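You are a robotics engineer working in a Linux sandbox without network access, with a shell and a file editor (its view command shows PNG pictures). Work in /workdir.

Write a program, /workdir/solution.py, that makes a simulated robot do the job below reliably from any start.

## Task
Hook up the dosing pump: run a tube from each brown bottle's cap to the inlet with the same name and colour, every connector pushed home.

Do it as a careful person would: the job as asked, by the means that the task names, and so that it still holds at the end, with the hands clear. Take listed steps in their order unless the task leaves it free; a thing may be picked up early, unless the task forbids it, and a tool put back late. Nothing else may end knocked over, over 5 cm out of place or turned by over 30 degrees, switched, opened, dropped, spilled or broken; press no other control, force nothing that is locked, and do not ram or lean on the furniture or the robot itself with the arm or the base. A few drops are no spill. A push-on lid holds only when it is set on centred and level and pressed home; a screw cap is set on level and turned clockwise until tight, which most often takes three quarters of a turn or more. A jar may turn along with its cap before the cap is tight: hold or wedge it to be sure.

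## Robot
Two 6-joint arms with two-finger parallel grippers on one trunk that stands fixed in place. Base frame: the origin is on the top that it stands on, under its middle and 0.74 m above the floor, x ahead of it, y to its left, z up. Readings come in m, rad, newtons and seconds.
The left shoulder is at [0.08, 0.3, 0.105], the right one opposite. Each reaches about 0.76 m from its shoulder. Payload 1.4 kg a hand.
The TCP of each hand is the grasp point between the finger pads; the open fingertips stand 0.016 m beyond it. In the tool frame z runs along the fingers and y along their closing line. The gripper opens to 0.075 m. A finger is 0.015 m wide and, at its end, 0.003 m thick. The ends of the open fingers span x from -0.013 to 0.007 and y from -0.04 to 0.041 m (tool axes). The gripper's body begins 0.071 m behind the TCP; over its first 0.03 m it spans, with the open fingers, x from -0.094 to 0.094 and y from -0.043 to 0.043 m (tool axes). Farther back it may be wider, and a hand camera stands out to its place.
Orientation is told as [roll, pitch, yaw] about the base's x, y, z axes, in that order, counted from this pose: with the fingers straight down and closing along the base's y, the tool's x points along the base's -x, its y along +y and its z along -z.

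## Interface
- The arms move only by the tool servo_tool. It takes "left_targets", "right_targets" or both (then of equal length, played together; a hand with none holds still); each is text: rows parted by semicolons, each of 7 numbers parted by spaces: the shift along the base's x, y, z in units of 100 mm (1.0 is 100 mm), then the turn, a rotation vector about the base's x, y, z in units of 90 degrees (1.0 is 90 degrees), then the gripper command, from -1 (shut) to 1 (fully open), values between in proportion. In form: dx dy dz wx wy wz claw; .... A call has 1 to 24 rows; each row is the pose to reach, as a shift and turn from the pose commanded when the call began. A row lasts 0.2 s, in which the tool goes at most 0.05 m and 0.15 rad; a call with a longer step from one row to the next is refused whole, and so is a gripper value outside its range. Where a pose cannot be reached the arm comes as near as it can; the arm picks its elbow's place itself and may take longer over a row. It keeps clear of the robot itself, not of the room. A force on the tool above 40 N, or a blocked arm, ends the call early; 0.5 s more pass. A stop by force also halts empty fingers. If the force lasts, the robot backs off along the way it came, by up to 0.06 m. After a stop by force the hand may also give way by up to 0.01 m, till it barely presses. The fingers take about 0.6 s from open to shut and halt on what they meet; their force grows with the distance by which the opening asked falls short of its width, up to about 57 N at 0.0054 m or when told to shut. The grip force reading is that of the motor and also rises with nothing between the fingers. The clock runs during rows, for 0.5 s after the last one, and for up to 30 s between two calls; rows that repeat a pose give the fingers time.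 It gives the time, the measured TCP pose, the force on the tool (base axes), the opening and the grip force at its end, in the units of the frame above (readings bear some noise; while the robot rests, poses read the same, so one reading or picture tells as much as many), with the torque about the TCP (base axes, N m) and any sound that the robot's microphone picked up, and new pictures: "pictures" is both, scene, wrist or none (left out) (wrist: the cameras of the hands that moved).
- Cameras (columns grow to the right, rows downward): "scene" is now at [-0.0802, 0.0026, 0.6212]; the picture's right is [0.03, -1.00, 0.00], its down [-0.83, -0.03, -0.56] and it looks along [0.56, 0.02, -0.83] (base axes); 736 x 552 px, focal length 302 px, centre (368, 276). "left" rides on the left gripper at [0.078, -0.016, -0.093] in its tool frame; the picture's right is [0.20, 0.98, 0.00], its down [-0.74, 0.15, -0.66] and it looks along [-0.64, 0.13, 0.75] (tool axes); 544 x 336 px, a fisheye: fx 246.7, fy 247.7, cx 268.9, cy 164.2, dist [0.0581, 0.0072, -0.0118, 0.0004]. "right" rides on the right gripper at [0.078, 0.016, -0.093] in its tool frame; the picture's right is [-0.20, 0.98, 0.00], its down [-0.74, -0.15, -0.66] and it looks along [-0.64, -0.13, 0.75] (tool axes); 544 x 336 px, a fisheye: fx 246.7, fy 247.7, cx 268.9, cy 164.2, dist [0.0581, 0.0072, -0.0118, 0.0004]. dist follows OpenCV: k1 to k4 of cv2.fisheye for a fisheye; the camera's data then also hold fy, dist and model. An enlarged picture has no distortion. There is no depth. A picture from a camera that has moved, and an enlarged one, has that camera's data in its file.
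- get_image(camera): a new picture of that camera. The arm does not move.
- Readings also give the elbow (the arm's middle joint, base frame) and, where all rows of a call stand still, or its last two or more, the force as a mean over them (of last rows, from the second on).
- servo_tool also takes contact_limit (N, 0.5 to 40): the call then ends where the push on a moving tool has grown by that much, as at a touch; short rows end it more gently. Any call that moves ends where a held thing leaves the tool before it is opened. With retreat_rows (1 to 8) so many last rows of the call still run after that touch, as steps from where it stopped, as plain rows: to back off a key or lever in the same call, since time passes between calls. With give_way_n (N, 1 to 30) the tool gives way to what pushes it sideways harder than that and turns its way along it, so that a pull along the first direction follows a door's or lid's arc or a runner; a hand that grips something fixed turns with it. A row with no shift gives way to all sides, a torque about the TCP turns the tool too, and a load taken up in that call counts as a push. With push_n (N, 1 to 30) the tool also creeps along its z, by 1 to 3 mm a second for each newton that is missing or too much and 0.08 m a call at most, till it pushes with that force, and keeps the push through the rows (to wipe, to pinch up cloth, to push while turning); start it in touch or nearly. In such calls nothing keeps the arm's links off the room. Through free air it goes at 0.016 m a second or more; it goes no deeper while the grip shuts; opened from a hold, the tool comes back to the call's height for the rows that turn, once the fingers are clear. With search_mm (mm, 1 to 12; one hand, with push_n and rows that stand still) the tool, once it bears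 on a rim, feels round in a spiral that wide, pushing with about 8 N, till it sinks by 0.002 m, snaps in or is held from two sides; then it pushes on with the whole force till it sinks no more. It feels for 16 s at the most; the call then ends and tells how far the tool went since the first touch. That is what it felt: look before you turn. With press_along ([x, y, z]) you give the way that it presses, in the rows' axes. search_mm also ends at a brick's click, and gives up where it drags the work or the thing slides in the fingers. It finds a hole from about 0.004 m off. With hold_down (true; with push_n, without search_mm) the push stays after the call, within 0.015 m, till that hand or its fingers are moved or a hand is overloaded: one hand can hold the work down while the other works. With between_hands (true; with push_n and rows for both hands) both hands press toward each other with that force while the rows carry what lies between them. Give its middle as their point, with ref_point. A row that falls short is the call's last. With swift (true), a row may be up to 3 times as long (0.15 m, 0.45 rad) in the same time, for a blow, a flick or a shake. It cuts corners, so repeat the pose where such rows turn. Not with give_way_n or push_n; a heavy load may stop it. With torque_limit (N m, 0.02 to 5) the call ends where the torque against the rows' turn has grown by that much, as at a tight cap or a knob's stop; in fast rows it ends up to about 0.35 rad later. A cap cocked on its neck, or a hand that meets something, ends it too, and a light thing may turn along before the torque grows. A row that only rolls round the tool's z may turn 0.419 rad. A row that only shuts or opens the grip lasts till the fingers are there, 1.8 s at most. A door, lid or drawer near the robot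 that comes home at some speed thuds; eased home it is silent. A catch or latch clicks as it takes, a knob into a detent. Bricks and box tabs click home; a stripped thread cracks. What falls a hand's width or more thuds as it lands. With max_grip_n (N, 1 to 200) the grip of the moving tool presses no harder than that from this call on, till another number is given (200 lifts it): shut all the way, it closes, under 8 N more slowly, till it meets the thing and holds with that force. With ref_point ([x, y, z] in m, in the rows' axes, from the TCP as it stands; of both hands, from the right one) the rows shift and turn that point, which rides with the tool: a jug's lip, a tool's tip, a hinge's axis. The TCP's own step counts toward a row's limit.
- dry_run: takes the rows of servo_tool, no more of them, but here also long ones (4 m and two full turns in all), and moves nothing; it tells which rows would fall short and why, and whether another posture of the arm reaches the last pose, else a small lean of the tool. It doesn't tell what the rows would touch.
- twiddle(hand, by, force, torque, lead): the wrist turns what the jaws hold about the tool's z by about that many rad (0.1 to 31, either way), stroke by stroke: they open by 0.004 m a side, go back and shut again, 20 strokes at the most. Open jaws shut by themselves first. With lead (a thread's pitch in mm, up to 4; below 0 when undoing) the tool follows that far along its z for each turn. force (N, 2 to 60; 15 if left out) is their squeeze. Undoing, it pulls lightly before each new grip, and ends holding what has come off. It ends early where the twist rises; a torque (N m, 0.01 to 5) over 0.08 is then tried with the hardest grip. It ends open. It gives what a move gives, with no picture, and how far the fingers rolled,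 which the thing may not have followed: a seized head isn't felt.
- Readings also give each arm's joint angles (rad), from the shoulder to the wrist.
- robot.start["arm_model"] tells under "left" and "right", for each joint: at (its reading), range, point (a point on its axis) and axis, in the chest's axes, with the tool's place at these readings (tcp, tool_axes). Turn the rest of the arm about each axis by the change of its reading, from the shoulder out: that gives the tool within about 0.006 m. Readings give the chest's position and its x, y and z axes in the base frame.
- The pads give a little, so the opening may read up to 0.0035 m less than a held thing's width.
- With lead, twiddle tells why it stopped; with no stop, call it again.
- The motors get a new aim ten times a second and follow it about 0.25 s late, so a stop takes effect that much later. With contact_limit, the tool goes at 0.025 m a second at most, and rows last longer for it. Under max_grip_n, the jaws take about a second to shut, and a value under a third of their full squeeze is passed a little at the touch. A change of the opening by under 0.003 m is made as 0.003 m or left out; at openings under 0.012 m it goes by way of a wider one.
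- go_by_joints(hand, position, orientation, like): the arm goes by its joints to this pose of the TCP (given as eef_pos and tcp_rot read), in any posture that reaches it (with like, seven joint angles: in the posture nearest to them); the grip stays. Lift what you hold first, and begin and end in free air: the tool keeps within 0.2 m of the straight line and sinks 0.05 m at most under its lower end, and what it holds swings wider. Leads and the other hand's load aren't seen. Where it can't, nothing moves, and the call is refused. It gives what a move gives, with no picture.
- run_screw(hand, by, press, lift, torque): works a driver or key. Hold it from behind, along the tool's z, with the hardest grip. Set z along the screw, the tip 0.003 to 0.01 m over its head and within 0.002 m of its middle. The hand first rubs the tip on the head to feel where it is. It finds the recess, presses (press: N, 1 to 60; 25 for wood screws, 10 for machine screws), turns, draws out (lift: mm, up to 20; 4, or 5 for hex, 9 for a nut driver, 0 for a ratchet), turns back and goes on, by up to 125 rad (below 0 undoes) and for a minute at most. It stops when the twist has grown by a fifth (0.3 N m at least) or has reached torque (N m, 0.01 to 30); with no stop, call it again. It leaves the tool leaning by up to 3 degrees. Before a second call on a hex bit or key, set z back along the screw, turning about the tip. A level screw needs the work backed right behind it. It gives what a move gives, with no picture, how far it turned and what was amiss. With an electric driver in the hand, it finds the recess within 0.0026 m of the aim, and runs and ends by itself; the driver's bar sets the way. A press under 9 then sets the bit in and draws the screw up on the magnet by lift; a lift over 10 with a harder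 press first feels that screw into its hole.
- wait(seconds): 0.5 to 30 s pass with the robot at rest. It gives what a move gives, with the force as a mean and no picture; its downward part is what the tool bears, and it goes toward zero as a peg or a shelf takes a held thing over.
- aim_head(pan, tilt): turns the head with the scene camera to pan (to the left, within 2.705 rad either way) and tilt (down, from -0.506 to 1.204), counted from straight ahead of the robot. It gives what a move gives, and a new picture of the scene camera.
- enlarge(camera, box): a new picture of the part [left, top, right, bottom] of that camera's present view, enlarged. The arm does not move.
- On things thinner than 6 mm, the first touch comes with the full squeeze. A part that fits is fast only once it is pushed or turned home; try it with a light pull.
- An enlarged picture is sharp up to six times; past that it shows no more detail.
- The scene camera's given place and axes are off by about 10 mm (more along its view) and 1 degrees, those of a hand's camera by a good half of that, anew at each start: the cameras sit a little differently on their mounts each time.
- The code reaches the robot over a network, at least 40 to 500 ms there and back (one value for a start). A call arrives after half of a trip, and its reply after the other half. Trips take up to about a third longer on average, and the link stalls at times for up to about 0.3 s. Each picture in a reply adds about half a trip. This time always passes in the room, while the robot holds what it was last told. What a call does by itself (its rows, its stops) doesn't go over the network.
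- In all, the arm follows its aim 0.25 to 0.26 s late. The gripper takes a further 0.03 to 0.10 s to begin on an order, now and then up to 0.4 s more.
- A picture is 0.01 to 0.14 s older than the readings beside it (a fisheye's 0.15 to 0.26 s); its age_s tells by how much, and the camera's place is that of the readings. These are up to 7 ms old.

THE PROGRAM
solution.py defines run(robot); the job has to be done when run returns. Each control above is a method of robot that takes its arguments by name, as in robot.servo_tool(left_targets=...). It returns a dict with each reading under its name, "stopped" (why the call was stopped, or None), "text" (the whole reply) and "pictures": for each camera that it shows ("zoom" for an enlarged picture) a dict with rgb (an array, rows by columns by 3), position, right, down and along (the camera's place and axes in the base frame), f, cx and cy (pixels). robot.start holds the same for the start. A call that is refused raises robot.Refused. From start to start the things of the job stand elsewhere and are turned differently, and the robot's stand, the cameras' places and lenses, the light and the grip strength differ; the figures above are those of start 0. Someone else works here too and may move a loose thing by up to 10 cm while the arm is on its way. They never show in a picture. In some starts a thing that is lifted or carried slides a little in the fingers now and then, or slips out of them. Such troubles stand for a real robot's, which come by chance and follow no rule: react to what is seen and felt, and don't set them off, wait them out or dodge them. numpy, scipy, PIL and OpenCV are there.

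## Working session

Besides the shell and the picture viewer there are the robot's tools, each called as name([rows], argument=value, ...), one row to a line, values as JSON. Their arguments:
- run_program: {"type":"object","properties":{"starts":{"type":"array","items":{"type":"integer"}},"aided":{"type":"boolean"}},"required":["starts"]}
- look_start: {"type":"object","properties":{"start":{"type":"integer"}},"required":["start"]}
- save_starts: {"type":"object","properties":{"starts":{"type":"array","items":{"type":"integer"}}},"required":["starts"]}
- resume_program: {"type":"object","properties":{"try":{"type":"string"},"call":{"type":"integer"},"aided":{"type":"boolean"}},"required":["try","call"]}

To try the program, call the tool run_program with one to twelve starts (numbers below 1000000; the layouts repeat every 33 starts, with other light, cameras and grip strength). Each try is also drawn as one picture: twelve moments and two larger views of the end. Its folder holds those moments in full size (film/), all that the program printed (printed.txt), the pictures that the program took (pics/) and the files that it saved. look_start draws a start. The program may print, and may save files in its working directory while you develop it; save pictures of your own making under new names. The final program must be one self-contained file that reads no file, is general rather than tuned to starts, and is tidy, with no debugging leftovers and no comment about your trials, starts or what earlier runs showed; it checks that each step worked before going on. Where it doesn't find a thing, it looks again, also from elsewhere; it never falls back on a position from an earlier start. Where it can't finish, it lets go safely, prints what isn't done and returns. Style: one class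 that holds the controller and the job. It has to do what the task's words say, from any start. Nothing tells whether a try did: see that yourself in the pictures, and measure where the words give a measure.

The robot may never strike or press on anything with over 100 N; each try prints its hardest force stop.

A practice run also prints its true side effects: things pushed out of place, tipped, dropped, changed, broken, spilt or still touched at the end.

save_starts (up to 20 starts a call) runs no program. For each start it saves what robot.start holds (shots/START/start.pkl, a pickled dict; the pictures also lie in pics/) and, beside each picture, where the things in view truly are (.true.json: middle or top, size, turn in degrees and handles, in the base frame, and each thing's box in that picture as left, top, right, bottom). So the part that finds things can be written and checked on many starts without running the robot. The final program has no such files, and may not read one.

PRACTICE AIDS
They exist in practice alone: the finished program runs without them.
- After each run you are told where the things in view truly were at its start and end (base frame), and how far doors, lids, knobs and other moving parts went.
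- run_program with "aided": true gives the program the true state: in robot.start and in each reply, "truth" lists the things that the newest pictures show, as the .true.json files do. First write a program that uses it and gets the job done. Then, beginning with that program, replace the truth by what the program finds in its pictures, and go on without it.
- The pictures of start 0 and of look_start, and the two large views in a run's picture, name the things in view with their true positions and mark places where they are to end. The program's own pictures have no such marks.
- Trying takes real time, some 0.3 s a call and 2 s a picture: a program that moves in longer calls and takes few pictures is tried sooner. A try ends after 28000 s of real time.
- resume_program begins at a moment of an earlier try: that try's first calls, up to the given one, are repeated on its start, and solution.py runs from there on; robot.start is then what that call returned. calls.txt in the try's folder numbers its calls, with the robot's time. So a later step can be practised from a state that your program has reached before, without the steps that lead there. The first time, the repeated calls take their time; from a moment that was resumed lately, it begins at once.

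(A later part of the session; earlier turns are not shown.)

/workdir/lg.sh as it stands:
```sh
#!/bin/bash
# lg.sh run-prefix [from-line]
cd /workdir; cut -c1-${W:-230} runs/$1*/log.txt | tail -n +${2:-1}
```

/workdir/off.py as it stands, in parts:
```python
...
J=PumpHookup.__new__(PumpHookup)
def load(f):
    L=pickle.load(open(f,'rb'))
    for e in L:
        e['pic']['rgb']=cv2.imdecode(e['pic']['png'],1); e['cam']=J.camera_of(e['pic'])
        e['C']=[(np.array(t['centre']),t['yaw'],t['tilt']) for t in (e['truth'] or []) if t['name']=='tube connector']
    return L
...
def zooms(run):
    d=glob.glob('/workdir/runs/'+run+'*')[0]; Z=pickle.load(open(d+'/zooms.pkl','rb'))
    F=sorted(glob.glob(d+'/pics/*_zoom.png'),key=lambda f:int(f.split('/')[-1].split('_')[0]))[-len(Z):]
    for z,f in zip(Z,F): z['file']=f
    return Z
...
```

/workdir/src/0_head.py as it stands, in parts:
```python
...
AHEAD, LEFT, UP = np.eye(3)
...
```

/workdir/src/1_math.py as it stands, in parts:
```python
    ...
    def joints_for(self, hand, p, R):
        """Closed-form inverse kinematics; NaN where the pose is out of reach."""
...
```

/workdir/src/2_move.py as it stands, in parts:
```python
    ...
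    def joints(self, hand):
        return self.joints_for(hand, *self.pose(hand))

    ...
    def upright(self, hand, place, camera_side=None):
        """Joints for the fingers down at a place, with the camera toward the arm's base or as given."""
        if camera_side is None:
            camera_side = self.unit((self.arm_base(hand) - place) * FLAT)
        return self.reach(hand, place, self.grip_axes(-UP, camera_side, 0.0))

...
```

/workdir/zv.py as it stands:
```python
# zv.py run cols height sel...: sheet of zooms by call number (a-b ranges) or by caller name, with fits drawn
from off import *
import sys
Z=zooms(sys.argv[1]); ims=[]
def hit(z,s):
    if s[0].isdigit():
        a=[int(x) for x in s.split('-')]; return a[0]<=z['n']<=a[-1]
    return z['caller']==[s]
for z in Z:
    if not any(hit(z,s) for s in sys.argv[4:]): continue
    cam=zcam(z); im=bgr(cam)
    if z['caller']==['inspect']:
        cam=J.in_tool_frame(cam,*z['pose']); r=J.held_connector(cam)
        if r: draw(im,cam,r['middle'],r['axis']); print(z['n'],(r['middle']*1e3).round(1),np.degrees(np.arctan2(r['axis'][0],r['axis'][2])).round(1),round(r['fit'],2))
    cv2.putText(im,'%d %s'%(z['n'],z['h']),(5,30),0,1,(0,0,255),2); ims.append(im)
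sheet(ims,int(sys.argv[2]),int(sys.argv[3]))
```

```bash
cd /workdir; W=170 ./lg.sh 045 | grep -v -e corner -e '  sight' -e '  press'
```

```text
   6     4 survey *(266.0 306.5)83/1.0 *(308.5 338.7)87/1.0 *(383.6 355.4)89/1.0 (213.7 -176.2)-67/0.5 *(249.8 -265.1)-87/1.0 *(304.1 -158.8)-89/1.0 *(392.1 -141.0)-86/1.
  19    28 lane left (218.3 262.2 0.4) bias (4.1 -20.9 0.4) lens (5.5 -3.4 -5.5)
  34    54 lane right (220.3 -173.7 -0.2) bias (15.6 -9.9 -0.2) lens (2.6 1.2 1.5)
  36    58 pairs [('(162.7 -108.2 104.0)', '(166.0 -18.2 78.0)', 27), ('(170.2 226.1 104.0)', '(166.7 32.0 78.0)', -92), ('(160.7 -187.6 104.0)', '(168.4 82.3 78.0)', 121
  36    58 --- step 0
  38    58 survey (266.1 306.6)83/1.0 (307.0 338.8)84/0.9 (383.6 355.4)89/1.0 (220.4 -176.5)-92/0.6 (249.8 -265.1)-87/1.0 (304.1 -158.6)-89/1.0 (392.1 -141.0)-86/1.0
  38    58 pick right (249.8 -265.1 5.9) True score 0.0228 open 0.023 roll 0.00
  50    76   closing; apex off (0.3 -0.4 -1.0) z 5.9 F [0.5 0.1 0. ]
  52    79   -> True w 0.0104
  52    79 --- step 1
  54    80 survey (266.1 306.6)83/1.0 (307.0 338.8)84/0.9 (383.7 355.5)89/1.0 (220.4 -176.5)-92/0.6 (304.1 -158.6)-89/1.0 (392.1 -141.0)-86/1.0
  54    80 lay_out right
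  60   100 survey (266.1 306.7)83/1.0 (307.0 338.8)84/0.9 *(316.2 144.8)66/1.0 (383.7 355.5)89/1.0 (220.4 -176.5)-92/0.6 (304.1 -158.6)-89/1.0 (392.1 -141.0)-86/1.0
  60   100 pick left (316.2 144.8 5.9) True score 0.0216 open 0.026 roll 0.00
  71   116   closing; apex off (0.1 0.1 0.2) z -0.8 F [-0.1  0.3  0.2]
  73   118   -> True w 0.01
  76   127   span 0.477 [-1.3 -0.4  0.6] [-0.1 -0.5  0.4]
  77   128 share True
  77   128 --- step 2
  77   128 swing left 0.21
  97   157   inspect left True ('(-2.8 -1.1 18.7)', 16.0, -0.4, 0.73) w 0.0104
  97   157 --- step 3
  97   157 swing right 0.21
 110   177   inspect right True ('(-4.5 -0.3 19.1)', 21.7, 0.3, 0.61) w 0.0104
 110   177 --- step 4
 112   180 plug left inlet (166.0 -18.2 78.0) az 180
 115   184   inspect left True ('(-2.2 -1.1 17.3)', 15.9, -0.2, 0.66) w 0.0104
 124   191     tip-hole (5.8 -0.7 7.9) true (184.0 -27.0 103.0) yaw -68.0 tilt 3
 126   195     bear_down True from (-2.2 -0.7 17.9) to (1.3 -3.7 9.8) F [-0.4 -0.2  0.1]
 127   195   aligned; tip moved (-0.0 0.0 0.0) tip-hole (9.5 -3.8 0.2) q [-1.27  0.25  1.54  1.18  0.24 -1.26] true (188.0 -30.0 95.0) yaw -68.0 tilt 2
 132   199     tip-hole (1.8 1.3 4.8) true (180.0 -25.0 100.0) yaw -68.0 tilt 3
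 137   204     on hole (0.2 0.4 -0.7) F [ 1.  -1.2  1.2]
 140   209    TXT heard: snap
 142   212   insert True
 145   217 --- step 5
 148   224 plug right cap (162.7 -108.2 104.0) az 170
 151   227   inspect right True ('(-3.5 -0.3 17.4)', 21.6, -0.0, 0.64) w 0.0104
 157   232     tip-hole (9.0 -0.9 7.0) true (183.0 -116.0 131.0) yaw -79.0 tilt 3
 159   235     bear_down True from (1.1 0.5 17.0) to (0.8 1.5 8.0) F [0.  1.  2.5]
 160   235   aligned; tip moved (1.2 0.3 -1.9) tip-hole (7.3 0.2 -0.0) q [ 1.09 -0.24  1.96  1.31 -0.36  1.24] true (183.0 -115.0 122.0) yaw -79.0 tilt 3
 164   238     tip-hole (0.2 0.1 5.7) true (176.0 -115.0 128.0) yaw -79.0 tilt 3
 169   244     on hole (0.3 0.2 -0.5) F [0.4 0.6 2. ]
 173   249    TXT heard: snap
 175   252   insert True
 178   256 --- step 6
 181   260 survey (266.1 306.6)83/1.0 (306.9 340.2)86/1.0 (383.6 355.4)89/1.0 (304.2 -150.8)90/0.5 (391.9 -148.2)-104/0.4
 181   260 pick left (266.1 306.6 5.9) True score 0.0228 open 0.023 roll 0.00
 193   278   closing; apex off (-0.4 0.8 -2.8) z -4.6 F [ 0.4 -0.1  1.9]
 195   280   -> True w 0.0102
 195   280 --- step 7
 197   282 survey (304.3 -150.2)88/0.6 (306.9 340.2)86/1.0 (383.6 355.4)89/1.0
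 197   282 lay_out left
 203   301 survey (304.3 -149.9)87/0.6 *(330.1 3.5)-51/0.9 (392.2 -146.2)-103/0.4 (306.9 340.2)86/1.0 (383.6 355.4)89/1.0
 205   304 survey (304.1 -150.9)91/0.5 (329.3 0.6)-55/0.9 (392.3 -146.1)-103/0.4 (306.9 340.2)86/1.0 (383.6 355.4)89/1.0
 205   304 lay_out left
 211   323 survey (303.0 -149.7)107/0.6 *(322.6 -61.7)-92/1.0 (392.2 -140.9)-87/0.9 (306.9 340.2)86/1.0 (383.6 355.4)89/1.0
 211   323 pick right (322.6 -61.7 6.0) True score 0.0228 open 0.023 roll 0.00
 226   343   closing; apex off (-0.3 1.6 2.6) z 11.7 F [-0.5  0.6  0.3]
 228   346   -> True w 0.0102
 231   353   span 0.474 [0.6 0.3 0. ] [ 0.1  0.  -0.3]
 232   354 share True
 232   354 --- step 8
 232   354 swing right 0.21
 252   384   inspect right True ('(-3.7 -0.3 19.0)', 19.8, 0.1, 0.64) w 0.0104
 252   384 --- step 9
 252   384 swing left 0.38
 270   412   inspect left True ('(-2.5 -1.7 14.8)', 7.4, 0.1, 0.68) w 0.0104
 270   412 --- step 10
 272   415 plug right inlet (166.7 32.0 78.0) az 170
 275   419   inspect right True ('(-2.4 -0.4 17.2)', 19.8, -0.2, 0.69) w 0.0104
 283   426     tip-hole (7.6 -0.4 9.0) true (185.0 24.0 105.0) yaw -79.0 tilt 2
 285   429     bear_down True from (-0.3 1.0 19.0) to (-0.6 -0.4 8.0) F [0.1 0.6 1.1]
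 286   429   aligned; tip moved (0.5 0.1 -0.9) tip-hole (6.2 -1.2 0.0) q [ 1.27  0.26  1.55  1.28 -0.36  1.43] true (185.0 22.0 95.0) yaw -79.0 tilt 2
 290   432     tip-hole (1.8 -0.8 5.4) true (180.0 23.0 101.0) yaw -79.0 tilt 3
 300   443     on hole (0.7 -0.3 -1.3) F [0.5 1.2 1.4]
 303   447    TXT heard: snap
 305   451   insert True
 308   455 --- step 11
 311   461 plug left cap (170.2 226.1 104.0) az 160
 314   465   inspect left True ('(-5.5 -0.6 19.7)', 7.4, -0.3, 0.6) w 0.0104
 322   471     tip-hole (7.1 -3.1 8.7) true (181.0 212.0 134.0) yaw -87.0 tilt 3
 324   475     bear_down True from (-0.4 -0.3 18.7) to (-2.2 1.8 6.3) F [-0.1  0.   0.2]
 325   475   aligned; tip moved (2.0 -0.5 -3.2) tip-hole (2.9 -0.4 0.1) q [-0.63 -0.49  2.1   1.36  0.   -0.29] true (179.0 214.0 122.0) yaw -87.0 tilt 3
 328   477     tip-hole (0.6 -0.4 6.0) true (177.0 214.0 129.0) yaw -87.0 tilt 3
 333   483     on hole (0.3 0.3 -0.8) F [-0.6 -0.7  1.5]
 337   488    TXT heard: snap
 339   491   insert True
 342   495 --- step 12
 345   498 survey (306.8 339.8)86/1.0 (383.6 355.4)89/1.0 *(304.0 -161.8)-92/0.7 (392.1 -141.0)-86/1.0
 345   498 pick right (304.0 -161.8 5.9) True score 0.0240 open 0.020 roll 0.00
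 356   515   closing; apex off (-0.4 -0.2 -0.4) z 6.8 F [-0.7 -0.8  0.8]
 358   518   -> True w 0.0104
 358   518 --- step 13
 360   519 survey *(306.6 299.2)92/0.8 (383.7 355.5)88/1.0 (392.1 -141.0)-86/1.0
 360   519 pick left (306.6 299.2 5.9) True score 0.0240 open 0.020 roll 0.00
 370   534   closing; apex off (-0.5 -1.1 -1.4) z -3.6 F [-0.2 -0.1  0.7]
 372   537   -> True w 0.0104
 375   543   span 0.478 [ 0.6 -0.2 -0.1] [ 0.   0.3 -0.1]
 376   544 share True
 376   544 --- step 14
 376   544 swing left 0.21
 394   572   inspect left True ('(-1.4 -1.3 15.6)', 14.7, -0.1, 0.66) w 0.0104
 394   572 --- step 15
 394   572 swing right 0.32
 409   596   inspect right True ('(-6.8 -1.0 19.2)', 20.5, 0.3, 0.54) w 0.0104
 409   596 swing right 0.42
 424   618   inspect right True ('(-13.4 -1.6 24.2)', 26.9, 2.2, 0.69) w 0.0104
 424   618 swing right 0.57
 441   642   poor held fit None
 441   642   inspect right False False w 0.0104
 441   642 put_down right
 444   651    TXT right hand out of reach, approached as far as the arm can: row 1 (row 1: the arm would meet the other arm; short by 0.023 m and 0.0 rad)
 445   652    TXT right hand out of reach, approached as far as the arm can: row 1 (row 1: the arm would meet the other arm; short by 0.008 m and 0.0 rad)
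 447   654 --- step 16
 450   663 survey *(256.3 -173.8)-136/1.0 (392.2 -141.1)-87/1.0 (383.7 355.5)88/1.0
 450   663 pick right (256.3 -173.8 5.9) True score 0.0240 open 0.020 roll 0.00
 461   679   closing; apex off (1.2 -0.0 -1.4) z 4.9 F [-0.4 -0.1  1.6]
 463   682   -> True w 0.0104
 466   690   span 0.468 [ 0.9 -1.1 -1.1] [ 0.5  0.6 -0.2]
 467   691 share True
 467   691 --- step 17
 467   691 swing right 0.32
 485   718   inspect right True ('(-4.6 -0.3 16.9)', 17.6, 0.1, 0.55) w 0.0104
 485   718 --- step 18
 487   722 plug left inlet (168.4 82.3 78.0) az 180
 490   725   inspect left True ('(-2.0 -0.9 17.6)', 14.9, -0.4, 0.7) w 0.0104
 499   733     tip-hole (6.7 -1.2 8.4) true (178.0 24.0 86.0) yaw -79.0 tilt 1
 501   736     bear_down True from (-1.3 -1.2 18.4) to (-1.2 -0.7 7.1) F [-0.7  0.9  0.6]
 502   736   aligned; tip moved (1.2 -0.3 -2.0) tip-hole (5.0 -0.9 0.0) q [-1.14 -0.1   1.93  1.15  0.2  -1.13] true (184.0 73.0 95.0) yaw -68.0 tilt 3
 506   740     tip-hole (1.4 1.1 5.6) true (180.0 74.0 101.0) yaw -68.0 tilt 3
 516   751     on hole (-0.1 0.3 -1.5) F [-0.5 -0.2  2.8]
 519   755    TXT heard: snap
 521   758   insert True
 524   762 --- step 19
 527   768 plug right cap (160.7 -187.6 104.0) az 180
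 530   771   inspect right True ('(-4.1 -0.4 16.3)', 17.6, -0.0, 0.58) w 0.0104
 539   779     tip-hole (9.2 -0.2 7.0) true (183.0 -195.0 131.0) yaw -69.0 tilt 2
 541   782     bear_down True from (1.2 -0.2 17.0) to (-0.8 -0.7 7.7) F [0.7 0.7 0.5]
 542   782   aligned; tip moved (1.6 0.4 -2.5) tip-hole (5.0 -0.5 -0.0) q [ 0.79 -0.51  2.13  1.32 -0.24  0.75] true (181.0 -195.0 122.0) yaw -68.0 tilt 2
 547   787     tip-hole (-0.1 -0.4 4.6) true (176.0 -195.0 128.0) yaw -69.0 tilt 3
 557   797     on hole (-0.1 -0.2 -1.8) F [1.3 0.3 1.9]
 561   803    TXT heard: snap
 563   806   insert True
 566   810 --- step 20
 569   813 survey (383.6 355.4)89/1.0 (392.1 -141.0)-87/0.5
 569   813 pick left (383.6 355.4 6.0) True score 0.0240 open 0.020 roll 0.00
 581   831   closing; apex off (-0.2 0.8 -1.5) z -1.8 F [ 0.4 -0.3 -0.3]
 583   834   -> True w 0.0104
 583   834 --- step 21
 585   836 survey *(381.1 -94.4)-89/0.5
 585   836 pick right (381.1 -94.4 6.0) True score 0.0228 open 0.023 roll 0.00
 597   853   closing; apex off (-0.1 -1.0 0.8) z 9.8 F [-1.4 -0.2  0.7]
 599   856   -> True w 0.0104
 602   863   span 0.480 [-0.2 -0.8 -0.6] [0.3 0.4 0.2]
 603   864 share True
 603   864 --- step 22
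 603   864 swing right 0.21
 620   890   inspect right True ('(-3.0 0.6 13.3)', 27.5, -2.0, 0.77) w 0.0104
 620   890 swing right 0.34
 635   913   inspect right True ('(-6.0 0.2 16.4)', 18.9, -2.2, 0.86) w 0.0104
 635   913 --- step 23
 635   913 swing left 0.44
 650   938   inspect left True ('(-3.2 -1.4 13.5)', 7.9, 0.0, 0.61) w 0.0104
 650   938 --- step 24
 652   941 plug right inlet (169.1 132.9 78.0) az 180
 655   946    TXT right hand out of reach, approached as far as the arm can: row 1 (row 1: joint 4 at its end (1 is at the shoulder); short by 0.01 m and 0.052 rad)
 656   947    TXT right hand out of reach, approached as far as the arm can: row 1 (row 1: joint 4 at its end (1 is at the shoulder); short by 0.005 m and 0.035 rad)
 657   948    TXT right hand out of reach, approached as far as the arm can: row 1 (row 1: joint 4 at its end (1 is at the shoulder); short by 0.003 m and 0.017 rad)
 658   948    TXT right hand out of reach, approached as far as the arm can: row 1 (row 1: joint 4 at its end (1 is at the shoulder); short by 0.004 m and 0.035 rad)
 659   949    TXT right hand out of reach, approached as far as the arm can: row 1 (row 1: joint 4 at its end (1 is at the shoulder); short by 0.004 m and 0.035 rad)
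 660   950    TXT right hand out of reach, approached as far as the arm can: row 1 (row 1: joint 4 at its end (1 is at the shoulder); short by 0.005 m and 0.035 rad)
 661   951    TXT right hand out of reach, approached as far as the arm can: row 1 (row 1: joint 4 at its end (1 is at the shoulder); short by 0.005 m and 0.035 rad)
 662   951   inspect right True ('(-9.5 -1.1 21.5)', 21.3, 0.2, 0.62) w 0.0104
 664   953    TXT right hand out of reach, approached as far as the arm can: row 1 (row 1: joint 4 at its end (1 is at the shoulder); short by 0.008 m and 0.035 rad)
 665   954    TXT right hand out of reach, approached as far as the arm can: row 1 (row 1: joint 4 at its end (1 is at the shoulder); short by 0.007 m and 0.035 rad)
 666   954    TXT right hand out of reach, approached as far as the arm can: row 1 (row 1: joint 4 at its end (1 is at the shoulder); short by 0.01 m and 0.035 rad)
 667   955    TXT right hand out of reach, approached as far as the arm can: row 1 (row 1: joint 4 at its end (1 is at the shoulder); short by 0.007 m and 0.035 rad)
 668   956    TXT right hand out of reach, approached as far as the arm can: row 1 (row 1: joint 4 at its end (1 is at the shoulder); short by 0.009 m and 0.052 rad)
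 669   957    TXT right hand out of reach, approached as far as the arm can: row 1 (row 1: joint 4 at its end (1 is at the shoulder); short by 0.01 m and 0.035 rad)
 670   958    TXT right hand out of reach, approached as far as the arm can: row 1 (row 1: joint 4 at its end (1 is at the shoulder); short by 0.01 m and 0.035 rad)
 671   959    TXT right hand out of reach, approached as far as the arm can: row 1 (row 1: joint 4 at its end (1 is at the shoulder); short by 0.008 m and 0.035 rad)
 673   960    TXT right hand out of reach, approached as far as the arm can: row 2 (row 2: joint 4 at its end (1 is at the shoulder); short by 0.006 m and 0.087 rad)
 674   961    TXT right hand out of reach, approached as far as the arm can: row 2 (row 2: joint 4 at its end (1 is at the shoulder); short by 0.006 m and 0.07 rad)
 675   962    TXT right hand out of reach, approached as far as the arm can: row 2 (row 2: joint 4 at its end (1 is at the shoulder); short by 0.004 m and 0.07 rad)
 676   963    TXT right hand out of reach, approached as far as the arm can: row 2 (row 2: joint 4 at its end (1 is at the shoulder); short by 0.004 m and 0.07 rad)
 677   964    TXT right hand out of reach, approached as far as the arm can: row 2 (row 2: joint 4 at its end (1 is at the shoulder); short by 0.002 m and 0.07 rad)
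 678   965    TXT right hand out of reach, approached as far as the arm can: row 2 (row 2: joint 4 at its end (1 is at the shoulder); short by 0.002 m and 0.07 rad)
 679   966    TXT right hand out of reach, approached as far as the arm can: row 2 (row 2: joint 4 at its end (1 is at the shoulder); short by 0.002 m and 0.07 rad)
 680   967    TXT right hand out of reach, approached as far as the arm can: row 1 (row 1: joint 4 at its end (1 is at the shoulder); short by 0.002 m and 0.052 rad)
 681   967     tip-hole (12.5 7.0 7.4) true (182.0 129.0 109.0) yaw -70.0 tilt 8
 683   970     bear_down True from (4.5 7.0 17.4) to (11.8 12.9 16.5) F [1.1 1.4 1.1]
 684   970   aligned; tip moved (-5.5 -1.2 8.6) tip-hole (25.4 8.3 -0.2) q [ 1.36  0.51  1.17  1.22 -0.4   1.36] true (186.0 131.0 106.0) yaw -70.0 tilt 8
 689   976    TXT right hand out of reach, approached as far as the arm can: row 1 (row 1: joint 4 at its end (1 is at the shoulder); short by 0.014 m and 0.035 rad)
 690   977    TXT right hand out of reach, approached as far as the arm can: row 1 (row 1: joint 4 at its end (1 is at the shoulder); short by 0.011 m and 0.035 rad)
 691   978    TXT right hand out of reach, approached as far as the arm can: row 1 (row 1: joint 4 at its end (1 is at the shoulder); short by 0.008 m and 0.035 rad)
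 692   978    TXT right hand out of reach, approached as far as the arm can: row 1 (row 1: joint 4 at its end (1 is at the shoulder); short by 0.007 m and 0.035 rad)
< truncated lines 198-275 >
...pose is now the measured one
 817  1123   insert False
 819  1126 --- step 25
 821  1127 plug right inlet (169.1 132.9 78.0) az 200
 824  1132    TXT right hand out of reach, approached as far as the arm can: row 2 (row 2: joint 4 at its end (1 is at the shoulder); short by 0.01 m and 0.052 rad)
 825  1133    TXT right hand out of reach, approached as far as the arm can: row 2 (row 2: joint 4 at its end (1 is at the shoulder); short by 0.007 m and 0.035 rad)
 826  1134    TXT right hand out of reach, approached as far as the arm can: row 1 (row 1: joint 4 at its end (1 is at the shoulder); short by 0.011 m and 0.052 rad)
 827  1135    TXT right hand out of reach, approached as far as the arm can: row 1 (row 1: joint 4 at its end (1 is at the shoulder); short by 0.004 m and 0.035 rad)
 828  1136    TXT right hand out of reach, approached as far as the arm can: row 1 (row 1: joint 4 at its end (1 is at the shoulder); short by 0.005 m and 0.017 rad)
 829  1137    TXT right hand out of reach, approached as far as the arm can: row 1 (row 1: joint 4 at its end (1 is at the shoulder); short by 0.004 m and 0.035 rad)
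 830  1137    TXT right hand out of reach, approached as far as the arm can: row 1 (row 1: joint 4 at its end (1 is at the shoulder); short by 0.004 m and 0.017 rad)
 831  1137   inspect right True ('(-9.2 -1.0 20.2)', 23.7, 0.3, 0.55) w 0.0104
 835  1142    TXT right hand out of reach, approached as far as the arm can: row 1 (row 1: joint 4 at its end (1 is at the shoulder); short by 0.006 m and 0.035 rad)
 837  1144    TXT right hand out of reach, approached as far as the arm can: row 1 (row 1: joint 4 at its end (1 is at the shoulder); short by 0.005 m and 0.035 rad)
 839  1146    TXT right hand out of reach, approached as far as the arm can: row 1 (row 1: joint 4 at its end (1 is at the shoulder); short by 0.003 m and 0.017 rad)
 849  1154     tip-hole (5.7 -0.6 6.7) true (176.0 122.0 107.0) yaw -49.0 tilt 17
 850  1156     bear_down False from (-1.8 -3.4 16.7) to (-0.9 2.0 5.4) F [4.7 3.1 1.7]
 852  1158    TXT right hand out of reach, approached as far as the arm can: row 2 (row 2: joint 4 at its end (1 is at the shoulder); short by 0.01 m and 0.017 rad)
 852  1158 --- step 26
 854  1160 plug right inlet (169.1 132.9 78.0) az 190
 857  1165    TXT right hand out of reach, approached as far as the arm can: row 1 (row 1: joint 4 at its end (1 is at the shoulder); short by 0.01 m and 0.052 rad)
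 858  1166    TXT right hand out of reach, approached as far as the arm can: row 1 (row 1: joint 4 at its end (1 is at the shoulder); short by 0.007 m and 0.035 rad)
 859  1167    TXT right hand out of reach, approached as far as the arm can: row 1 (row 1: joint 4 at its end (1 is at the shoulder); short by 0.006 m and 0.035 rad)
 860  1168    TXT right hand out of reach, approached as far as the arm can: row 1 (row 1: joint 4 at its end (1 is at the shoulder); short by 0.006 m and 0.035 rad)
 861  1169    TXT right hand out of reach, approached as far as the arm can: row 1 (row 1: joint 4 at its end (1 is at the shoulder); short by 0.006 m and 0.035 rad)
 862  1170    TXT right hand out of reach, approached as far as the arm can: row 1 (row 1: joint 4 at its end (1 is at the shoulder); short by 0.006 m and 0.035 rad)
 863  1170    TXT right hand out of reach, approached as far as the arm can: row 1 (row 1: joint 4 at its end (1 is at the shoulder); short by 0.006 m and 0.035 rad)
 864  1170   inspect right True ('(-4.7 -0.1 14.5)', 39.2, -0.5, 0.63) w 0.0104
 870  1177    TXT right hand out of reach, approached as far as the arm can: row 2 (row 2: joint 4 at its end (1 is at the shoulder); short by 0.014 m and 0.0 rad)
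 871  1178    TXT right hand out of reach, approached as far as the arm can: row 2 (row 2: joint 4 at its end (1 is at the shoulder); short by 0.011 m and 0.07 rad)
 871  1178 --- step 27
 872  1180    TXT right hand out of reach, approached as far as the arm can: row 6 (row 6: joint 4 at its end (1 is at the shoulder); short by 0.017 m and 0.07 rad)
 873  1180 plug right inlet (169.1 132.9 78.0) az 180
 874  1181    TXT right hand out of reach, approached as far as the arm can: row 2 (row 2: joint 4 at its end (1 is at the shoulder); short by 0.005 m and 0.035 rad)
 875  1182    TXT right hand out of reach, approached as far as the arm can: row 3 (row 3: joint 4 at its end (1 is at the shoulder); short by 0.009 m and 0.052 rad)
 876  1183    TXT right hand out of reach, approached as far as the arm can: row 2 (row 2: joint 4 at its end (1 is at the shoulder); short by 0.007 m and 0.035 rad)
 877  1184    TXT right hand out of reach, approached as far as the arm can: row 2 (row 2: joint 4 at its end (1 is at the shoulder); short by 0.01 m and 0.052 rad)
 878  1185    TXT right hand out of reach, approached as far as the arm can: row 1 (row 1: joint 4 at its end (1 is at the shoulder); short by 0.007 m and 0.035 rad)
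 879  1186    TXT right hand out of reach, approached as far as the arm can: row 1 (row 1: joint 4 at its end (1 is at the shoulder); short by 0.008 m and 0.035 rad)
 880  1187    TXT right hand out of reach, approached as far as the arm can: row 1 (row 1: joint 4 at its end (1 is at the shoulder); short by 0.009 m and 0.035 rad)
 881  1188    TXT right hand out of reach, approached as far as the arm can: row 1 (row 1: joint 4 at its end (1 is at the shoulder); short by 0.008 m and 0.035 rad)
 882  1189    TXT right hand out of reach, approached as far as the arm can: row 1 (row 1: joint 4 at its end (1 is at the shoulder); short by 0.008 m and 0.035 rad)
 883  1189   inspect right True ('(-4.8 0.4 14.7)', 55.8, -2.6, 0.7) w 0.0104
 885  1192    TXT right hand out of reach, approached as far as the arm can: row 5 (row 5: joint 4 at its end (1 is at the shoulder); short by 0.005 m and 0.052 rad)
 886  1193    TXT right hand out of reach, approached as far as the arm can: row 3 (row 3: joint 4 at its end (1 is at the shoulder); short by 0.008 m and 0.052 rad)
 887  1194 STOP stopped in row 4 (right hand): the held thing left the tool; the commanded pose is now the measured one
 887  1194 SAY the right hand has lost its connector
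 889  1198 --- step 28
 893  1210 survey 
 893  1210 lay_out left
 894  1217 STOP stopped in row 24 (left hand): the arm was blocked; the commanded pose is now the measured one
 895  1217 survey 
 897  1219 survey 
 897  1219 lay_out left
 898  1226 STOP stopped in row 24 (left hand): the arm was blocked; the commanded pose is now the measured one
 899  1226 survey 
 901  1228 survey 
 901  1228 lay_out left
 902  1235 STOP stopped in row 24 (left hand): the arm was blocked; the commanded pose is now the measured one
 903  1235 survey 
 904  1237 --- step 29
 906  1241 survey 
 906  1241 lay_out left
 907  1248 STOP stopped in row 24 (left hand): the arm was blocked; the commanded pose is now the measured one
 908  1248 survey 
 910  1250 survey 
 910  1250 lay_out left
 911  1257 STOP stopped in row 24 (left hand): the arm was blocked; the commanded pose is now the measured one
 912  1257 survey 
 914  1258 survey 
 914  1258 lay_out left
 915  1266 STOP stopped in row 24 (left hand): the arm was blocked; the commanded pose is now the measured one
 916  1266 survey 
 917  1268 --- step 30
 919  1272 survey 
 919  1272 lay_out left
 920  1278 STOP stopped in row 24 (left hand): the arm was blocked; the commanded pose is now the measured one
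 921  1278 survey 
 923  1281 survey 
 923  1281 lay_out left
 924  1288 STOP stopped in row 24 (left hand): the arm was blocked; the commanded pose is now the measured one
 925  1288 survey 
 927  1290 survey 
 927  1290 lay_out left
 928  1296 STOP stopped in row 24 (left hand): the arm was blocked; the commanded pose is now the measured one
 929  1296 survey 
 930  1298 --- step 31
 932  1303 survey 
 932  1303 lay_out left
 933  1310 STOP stopped in row 24 (left hand): the arm was blocked; the commanded pose is now the measured one
 934  1310 survey 
 936  1312 survey 
 936  1312 lay_out left
 937  1319 STOP stopped in row 24 (left hand): the arm was blocked; the commanded pose is now the measured one
 938  1319 survey 
 940  1321 survey 
 940  1321 lay_out left
 941  1327 STOP stopped in row 24 (left hand): the arm was blocked; the commanded pose is now the measured one
 942  1327 survey 
 943  1330 --- step 32
 945  1334 survey 
 945  1334 lay_out left
 946  1341 STOP stopped in row 24 (left hand): the arm was blocked; the commanded pose is now the measured one
 947  1341 survey 
 949  1342 survey 
 949  1342 lay_out left
 950  1349 STOP stopped in row 24 (left hand): the arm was blocked; the commanded pose is now the measured one
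 951  1349 survey 
 953  1351 survey 
 953  1351 lay_out left
 954  1358 STOP stopped in row 24 (left hand): the arm was blocked; the commanded pose is now the measured one
 955  1358 survey 
 956  1360 --- step 33
 958  1364 survey 
 958  1364 lay_out left
 959  1371 STOP stopped in row 24 (left hand): the arm was blocked; the commanded pose is now the measured one
 960  1371 survey 
 962  1373 survey 
 962  1373 lay_out left
 963  1380 STOP stopped in row 24 (left hand): the arm was blocked; the commanded pose is now the measured one
 964  1380 survey 
 966  1382 survey 
 966  1382 lay_out left
 967  1388 STOP stopped in row 24 (left hand): the arm was blocked; the commanded pose is now the measured one
 968  1388 survey 
 969  1390 --- step 34
 971  1394 survey 
 971  1394 lay_out left
 972  1401 STOP stopped in row 24 (left hand): the arm was blocked; the commanded pose is now the measured one
 973  1401 survey 
 975  1403 survey 
 975  1403 lay_out left
 976  1410 STOP stopped in row 24 (left hand): the arm was blocked; the commanded pose is now the measured one
 977  1410 survey 
 979  1412 survey 
 979  1412 lay_out left
 980  1419 STOP stopped in row 24 (left hand): the arm was blocked; the commanded pose is now the measured one
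 981  1419 survey 
 982  1421 --- step 35
 984  1425 survey 
 984  1425 lay_out left
 985  1432 STOP stopped in row 24 (left hand): the arm was blocked; the commanded pose is now the measured one
 986  1432 survey 
 988  1434 survey 
 988  1434 lay_out left
 989  1440 STOP stopped in row 24 (left hand): the arm was blocked; the commanded pose is now the measured one
 990  1440 survey 
 992  1442 survey 
 992  1442 lay_out left
 993  1449 STOP stopped in row 24 (left hand): the arm was blocked; the commanded pose is now the measured one
 994  1449 survey 
 995  1451 --- step 36
 997  1455 survey 
 997  1455 lay_out left
 998  1462 STOP stopped in row 24 (left hand): the arm was blocked; the commanded pose is now the measured one
 999  1462 survey 
1001  1464 survey 
1001  1464 lay_out left
1002  1470 STOP stopped in row 24 (left hand): the arm was blocked; the commanded pose is now the measured one
1003  1470 survey 
1005  1472 survey 
1005  1472 lay_out left
1006  1479 STOP stopped in row 24 (left hand): the arm was blocked; the commanded pose is now the measured one
1007  1479 survey 
1008  1481 --- step 37
1010  1485 survey 
1010  1485 lay_out left
1011  1492 STOP stopped in row 24 (left hand): the arm was blocked; the commanded pose is now the measured one
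1012  1492 survey 
1014  1494 survey 
1014  1494 lay_out left
1015  1500 STOP stopped in row 24 (left hand): the arm was blocked; the commanded pose is now the measured one
1016  1500 survey 
1018  1502 survey 
1018  1502 lay_out left
1019  1509 STOP stopped in row 24 (left hand): the arm was blocked; the commanded pose is now the measured one
1020  1509 survey 
1021  1511 --- step 38
1023  1515 survey 
1023  1515 lay_out left
1024  1522 STOP stopped in row 24 (left hand): the arm was blocked; the commanded pose is now the measured one
1025  1522 survey 
1027  1524 survey 
1027  1524 lay_out left
1028  1530 STOP stopped in row 24 (left hand): the arm was blocked; the commanded pose is now the measured one
1029  1530 survey 
1031  1532 survey 
1031  1532 lay_out left
1032  1539 STOP stopped in row 24 (left hand): the arm was blocked; the commanded pose is now the measured one
1033  1539 survey 
1034  1541 --- step 39
1036  1545 survey 
1036  1545 lay_out left
1037  1552 STOP stopped in row 24 (left hand): the arm was blocked; the commanded pose is now the measured one
1038  1552 survey 
1040  1553 survey 
1040  1553 lay_out left
1041  1560 STOP stopped in row 24 (left hand): the arm was blocked; the commanded pose is now the measured one
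1042  1560 survey 
1044  1562 survey 
1044  1562 lay_out left
1045  1569 STOP stopped in row 24 (left hand): the arm was blocked; the commanded pose is now the measured one
1046  1569 survey 
1047  1571 --- step 40
1049  1575 survey 
1049  1575 lay_out left
1050  1582 STOP stopped in row 24 (left hand): the arm was blocked; the commanded pose is now the measured one
1051  1582 survey 
1053  1584 survey 
1053  1584 lay_out left
1054  1591 STOP stopped in row 24 (left hand): the arm was blocked; the commanded pose is now the measured one
1055  1591 survey 
1057  1592 survey 
1057  1592 lay_out left
1058  1599 STOP stopped in row 24 (left hand): the arm was blocked; the commanded pose is now the measured one
1059  1599 survey 
1060  1601 --- step 41
1062  1605 survey 
1062  1605 lay_out left
1063  1612 STOP stopped in row 24 (left hand): the arm was blocked; the commanded pose is now the measured one
1064  1612 survey 
1066  1614 survey 
1066  1614 lay_out left
1067  1621 STOP stopped in row 24 (left hand): the arm was blocked; the commanded pose is now the measured one
1068  1621 survey 
1070  1622 survey 
1070  1622 lay_out left
1071  1629 STOP stopped in row 24 (left hand): the arm was blocked; the commanded pose is now the measured one
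1072  1629 survey 
1073  1631 --- step 42
1075  1635 survey 
1075  1635 lay_out left
1076  1642 STOP stopped in row 24 (left hand): the arm was blocked; the commanded pose is now the measured one
1077  1642 survey 
1079  1644 survey 
1079  1644 lay_out left
1080  1651 STOP stopped in row 24 (left hand): the arm was blocked; the commanded pose is now the measured one
1081  1651 survey 
1083  1652 survey 
1083  1652 lay_out left
1084  1659 STOP stopped in row 24 (left hand): the arm was blocked; the commanded pose is now the measured one
1085  1659 survey 
1086  1661 --- step 43
1088  1665 survey 
1088  1665 lay_out left
1089  1672 STOP stopped in row 24 (left hand): the arm was blocked; the commanded pose is now the measured one
1090  1672 survey 
1092  1674 survey 
1092  1674 lay_out left
1093  1681 STOP stopped in row 24 (left hand): the arm was blocked; the commanded pose is now the measured one
1094  1681 survey 
1096  1682 survey 
1096  1682 lay_out left
1097  1689 STOP stopped in row 24 (left hand): the arm was blocked; the commanded pose is now the measured one
1098  1689 survey 
1099  1691 SAY giving up: a tube could not be hooked up
1099  1691 put_down left
1105  1708 SAY not done: 1 of the four tubes are not hooked up
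```

View /workdir/runs/045_start0/film.png

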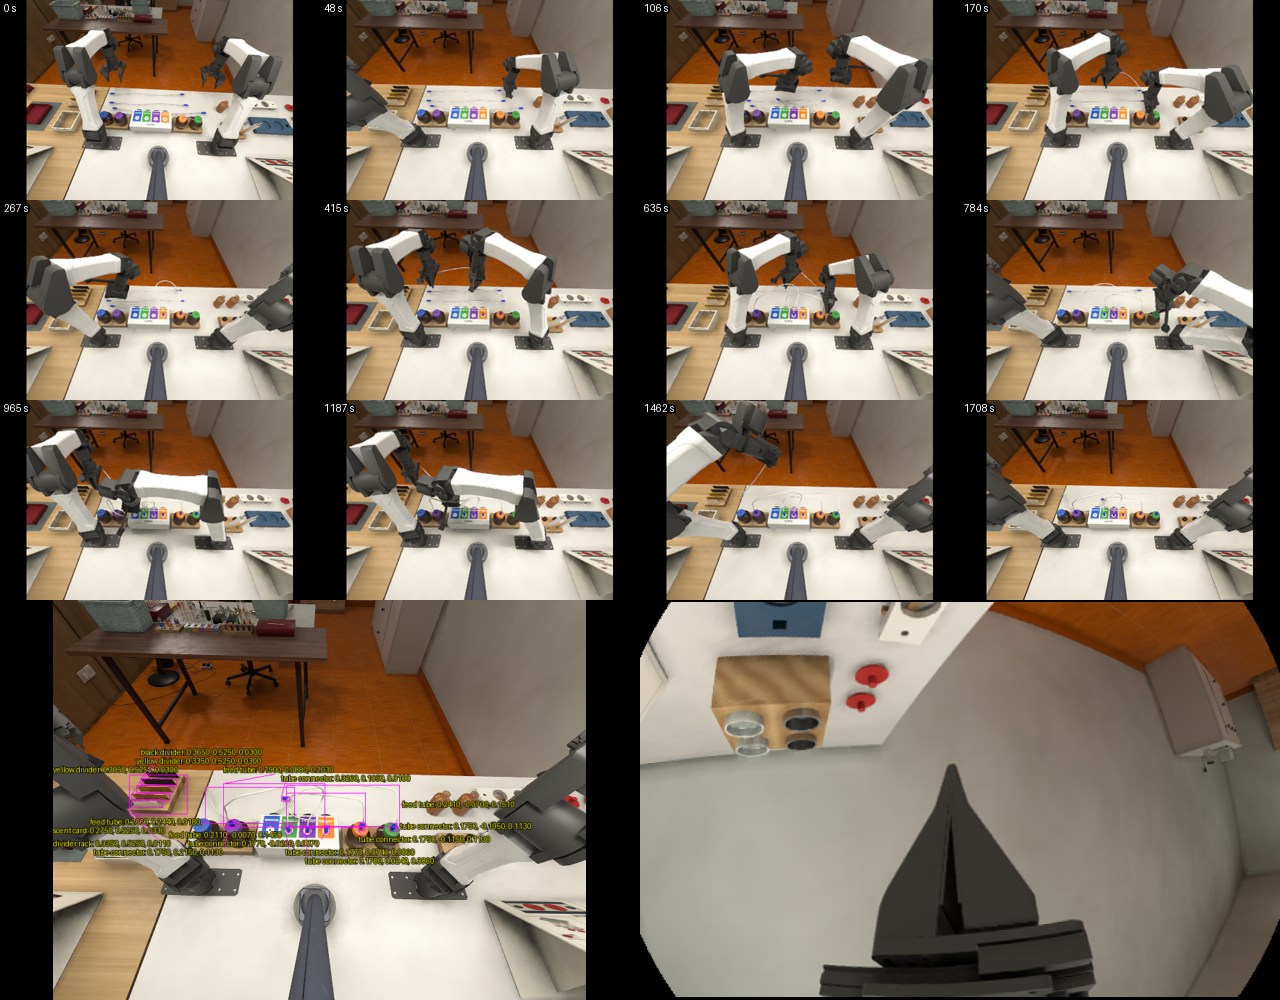

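```bash
cd /workdir && python3 zv.py 045 5 330 409 424 441 620 635 662 663 672 681 684 831 864 883
```

```text
409 [-6.8 -1.  19.2] 20.5 0.54
424 [-13.4  -1.6  24.2] 26.9 0.69
620 [-3.   0.6 13.3] 27.5 0.77
635 [-6.   0.2 16.4] 18.9 0.86
662 [-9.5 -1.1 21.5] 21.3 0.62
831 [-9.2 -1.  20.2] 23.7 0.55
864 [-4.7 -0.1 14.5] 39.2 0.63
883 [-4.8  0.4 14.7] 55.8 0.7
```

View /workdir/v/a.png

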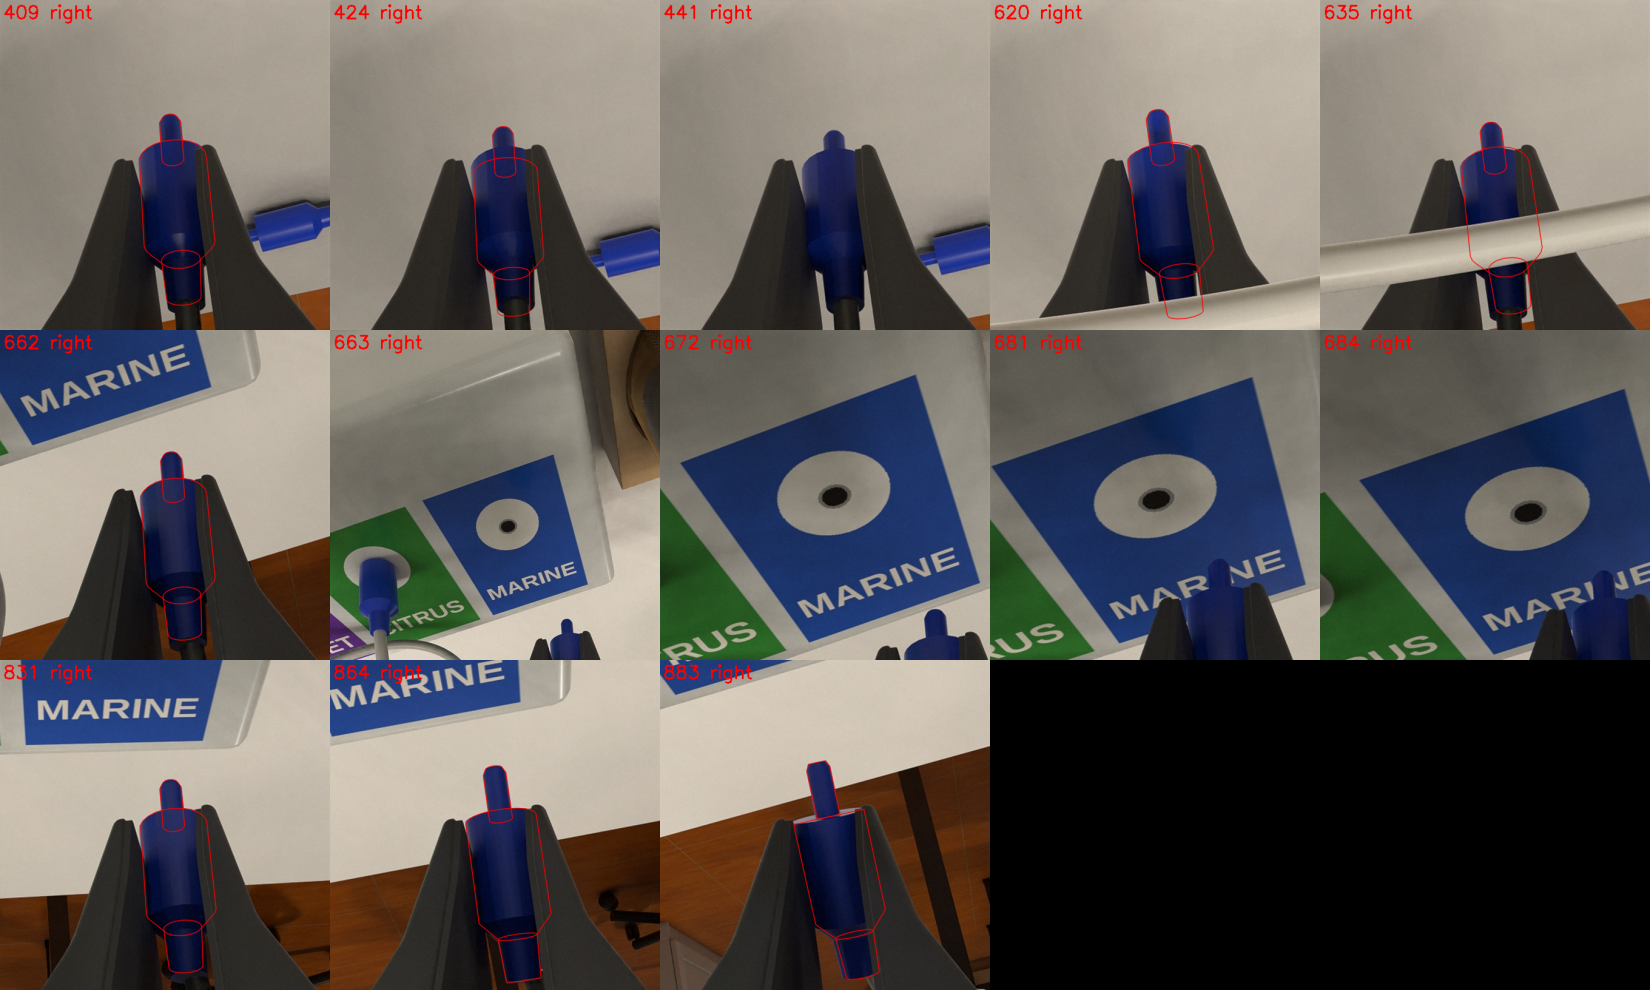

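```bash
cd /workdir && python3 - <<'EOF'
from off import *
import pickle
st=pickle.load(open('shots/0/start.pkl','rb'))
am=st['arm_model']['right']
for j in (am if isinstance(am,list) else am.items()): print(j)
J.now=st; print(J.joints('right'),st['right_joint angles'])
print(J.upright('left',np.array([0.18,-0.02,0.17]),-AHEAD))
Z=zooms('045')
for z in Z:
    if z['h']=='right' and 660<z['n']<890: print(z['n'],J.joints_for('right',*z['pose']),z['pose'][0])
EOF
grep -n "1.536\|lim" kin.py | head; sed -n 1,60p kin.py
```

```text
('at', [0.00803, 0.44296, 0.0, 1.31353, 1.40359, 1.56155, 0.00995])
('range', [[-2.58309, 3.01942], [-1.53589, 2.05949], [0.0, 0.0], [0.03491, 3.05433], [-1.53589, 1.53589], [0.03491, 3.10669], [-2.05949, 2.05949]])
('point', [[0.06, -0.3, -0.0409], [0.08, -0.2998, 0.0], [0.08, -0.2998, 0.0], [0.1931, -0.2989, 0.2386], [0.445, -0.2969, 0.2523], [0.4831, -0.2966, 0.1776], [0.443, -0.2966, 0.143]])
('axis', [[0.0, 0.0, 1.0], [-0.0081, 1.0, 0.0], [0.0, 0.0, 0.0], [-0.0081, 1.0, 0.0], [-0.0081, 1.0, 0.0], [-0.9998, -0.0081, 0.0184], [-0.0185, 0.0092, -0.9998]])
('slides', [False, False, False, False, False, False, False])
('tcp', [0.3966, -0.2953, 0.0129])
('tool_axes', [[-0.9998, 0.0018, 0.0185], [0.002, 1.0, 0.0091], [-0.0185, 0.0092, -0.9998]])
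[0.0084 0.444  1.3113 1.4051 0.0092 0.0104] [0.009, 0.443, 0.0, 1.314, 1.403, 1.562, 0.01]
[-1.0939  0.3031  1.2932  1.4857 -0.0071 -1.0941]
662 [ 1.3263  0.5344  1.0332  1.3357 -0.3327  1.3053] [0.1817 0.1292 0.1522]
663 [ 1.3263  0.5344  1.0332  1.3357 -0.3327  1.3053] [0.1817 0.1292 0.1522]
672 [ 1.3685  0.5026  1.1145  1.2832 -0.3779  1.3596] [0.1702 0.1308 0.1455]
681 [ 1.3692  0.5065  1.17    1.2528 -0.3813  1.3548] [0.1697 0.127  0.1289]
684 [ 1.3648  0.5135  1.1705  1.2249 -0.4007  1.3588] [0.1762 0.1325 0.1275]
694 [ 1.3976  0.5994  1.0129  1.3852 -0.386   1.3926] [0.1586 0.1331 0.1299]
728 [ 1.4073  0.5858  1.0235  1.3978 -0.3908  1.3976] [0.1543 0.1287 0.1325]
762 [ 1.4062  0.5811  1.0305  1.3932 -0.3841  1.3944] [0.1536 0.1283 0.1325]
796 [ 1.4068  0.5952  1.0115  1.4041 -0.3831  1.3973] [0.1534 0.1299 0.1315]
831 [ 1.3694  0.5355  1.004   1.3516 -0.3435  0.9947] [0.1678 0.1217 0.1584]
832 [ 1.3694  0.5355  1.004   1.3516 -0.3435  0.9947] [0.1678 0.1217 0.1584]
840 [ 1.4169  0.5035  1.1184  1.2967 -0.4049  1.0202] [0.156  0.1163 0.143 ]
849 [ 1.3848  0.5449  1.1093  1.2833 -0.3776  0.9978] [0.1663 0.1193 0.1282]
864 [ 1.3719  0.5455  1.0203  1.3218 -0.4231  1.1752] [0.1788 0.1312 0.1532]
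865 [ 1.3719  0.5455  1.0203  1.3218 -0.4231  1.1752] [0.1788 0.1312 0.1532]
869 [ 1.5206  0.5046  1.1971  1.257  -0.702   1.2601] [0.1567 0.1223 0.137 ]
883 [ 1.3689  0.5511  1.0637  1.3122 -0.5544  1.3269] [0.1996 0.1266 0.1445]
884 [ 1.3689  0.5511  1.0637  1.3122 -0.5544  1.3269] [0.1996 0.1266 0.1445]
import numpy as np, pickle
from scipy.spatial.transform import Rotation as Rot
R0=np.diag([-1.,1,-1])
def rv(v): return Rot.from_rotvec(v).as_matrix()
def rpy2R(r): return Rot.from_euler('xyz',r).as_matrix()@R0
def rod(a,t):
    K=np.array([[0,-a[2],a[1]],[a[2],0,-a[0]],[-a[1],a[0],0]])
    return np.eye(3)+np.sin(t)*K+(1-np.cos(t))*K@K
class Arm:
    def __init__(s,m,chest):
        k=[i for i,a in enumerate(m['axis']) if np.linalg.norm(a)>0.5]
        s.k=k
        s.at=np.array(m['at'])[k]; s.rng=np.array(m['range'])[k]
        s.pt=np.array(m['point'])[k]+chest; s.ax=np.array(m['axis'])[k]; s.ax/=np.linalg.norm(s.ax,axis=1)[:,None]
        s.tcp=np.array(m['tcp'])+chest; s.R=np.array(m['tool_axes']).T
    def fk(s,q):
        R=np.eye(3); t=np.zeros(3); P=[];A=[]
        for i in range(6):
            p=R@s.pt[i]+t; a=R@s.ax[i]; P.append(p);A.append(a)
            Ri=rod(a,q[i]-s.at[i]); R=Ri@R; t=Ri@(t-p)+p
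        return R@s.tcp+t,R@s.R,np.array(P),np.array(A)
    def ik(s,p,R,q0,n=60):
        q=q0.copy()
        for _ in range(n):
            pp,RR,P,A=s.fk(q)
            e=np.r_[p-pp,0.2*Rot.from_matrix(R@RR.T).as_rotvec()]
            if np.linalg.norm(e)<1e-4: break
            J=np.vstack([np.cross(A,pp-P).T,0.2*A.T])
            dq=np.linalg.solve(J.T@J+1e-4*np.eye(6),J.T@e)
            dq*=min(1,0.4/np.abs(dq).max())
            q=np.clip(q+dq,s.rng[:,0],s.rng[:,1])
        return q,np.linalg.norm(e)
    def margin(s,q): return min((q-s.rng[:,0]).min(),(s.rng[:,1]-q).min())
d=pickle.load(open('/workdir/shots/0/start.pkl','rb'))
ARM={h:Arm(d['arm_model'][h],np.array(d['chest position'])) for h in ('left','right')}
if __name__=='__main__':
    np.set_printoptions(precision=4,suppress=True,linewidth=150)
    for h,q in (('left',[0.197, -0.047,  1.669, 1.527, 1.578, -1.201]),('right',[0.545, 0.096,  1.559, 1.504, 1.571, -0.855])):
        p,R,P,A=ARM[h].fk(np.array(q)); print(p,Rot.from_matrix(R@R0.T).as_euler('xyz'))
    for h in ARM:
        p,R,P,A=ARM[h].fk(np.array([0,0,np.pi/2,0,np.pi/2,0])); print(p,'\n',R,'\n',P,'\n',A)
```

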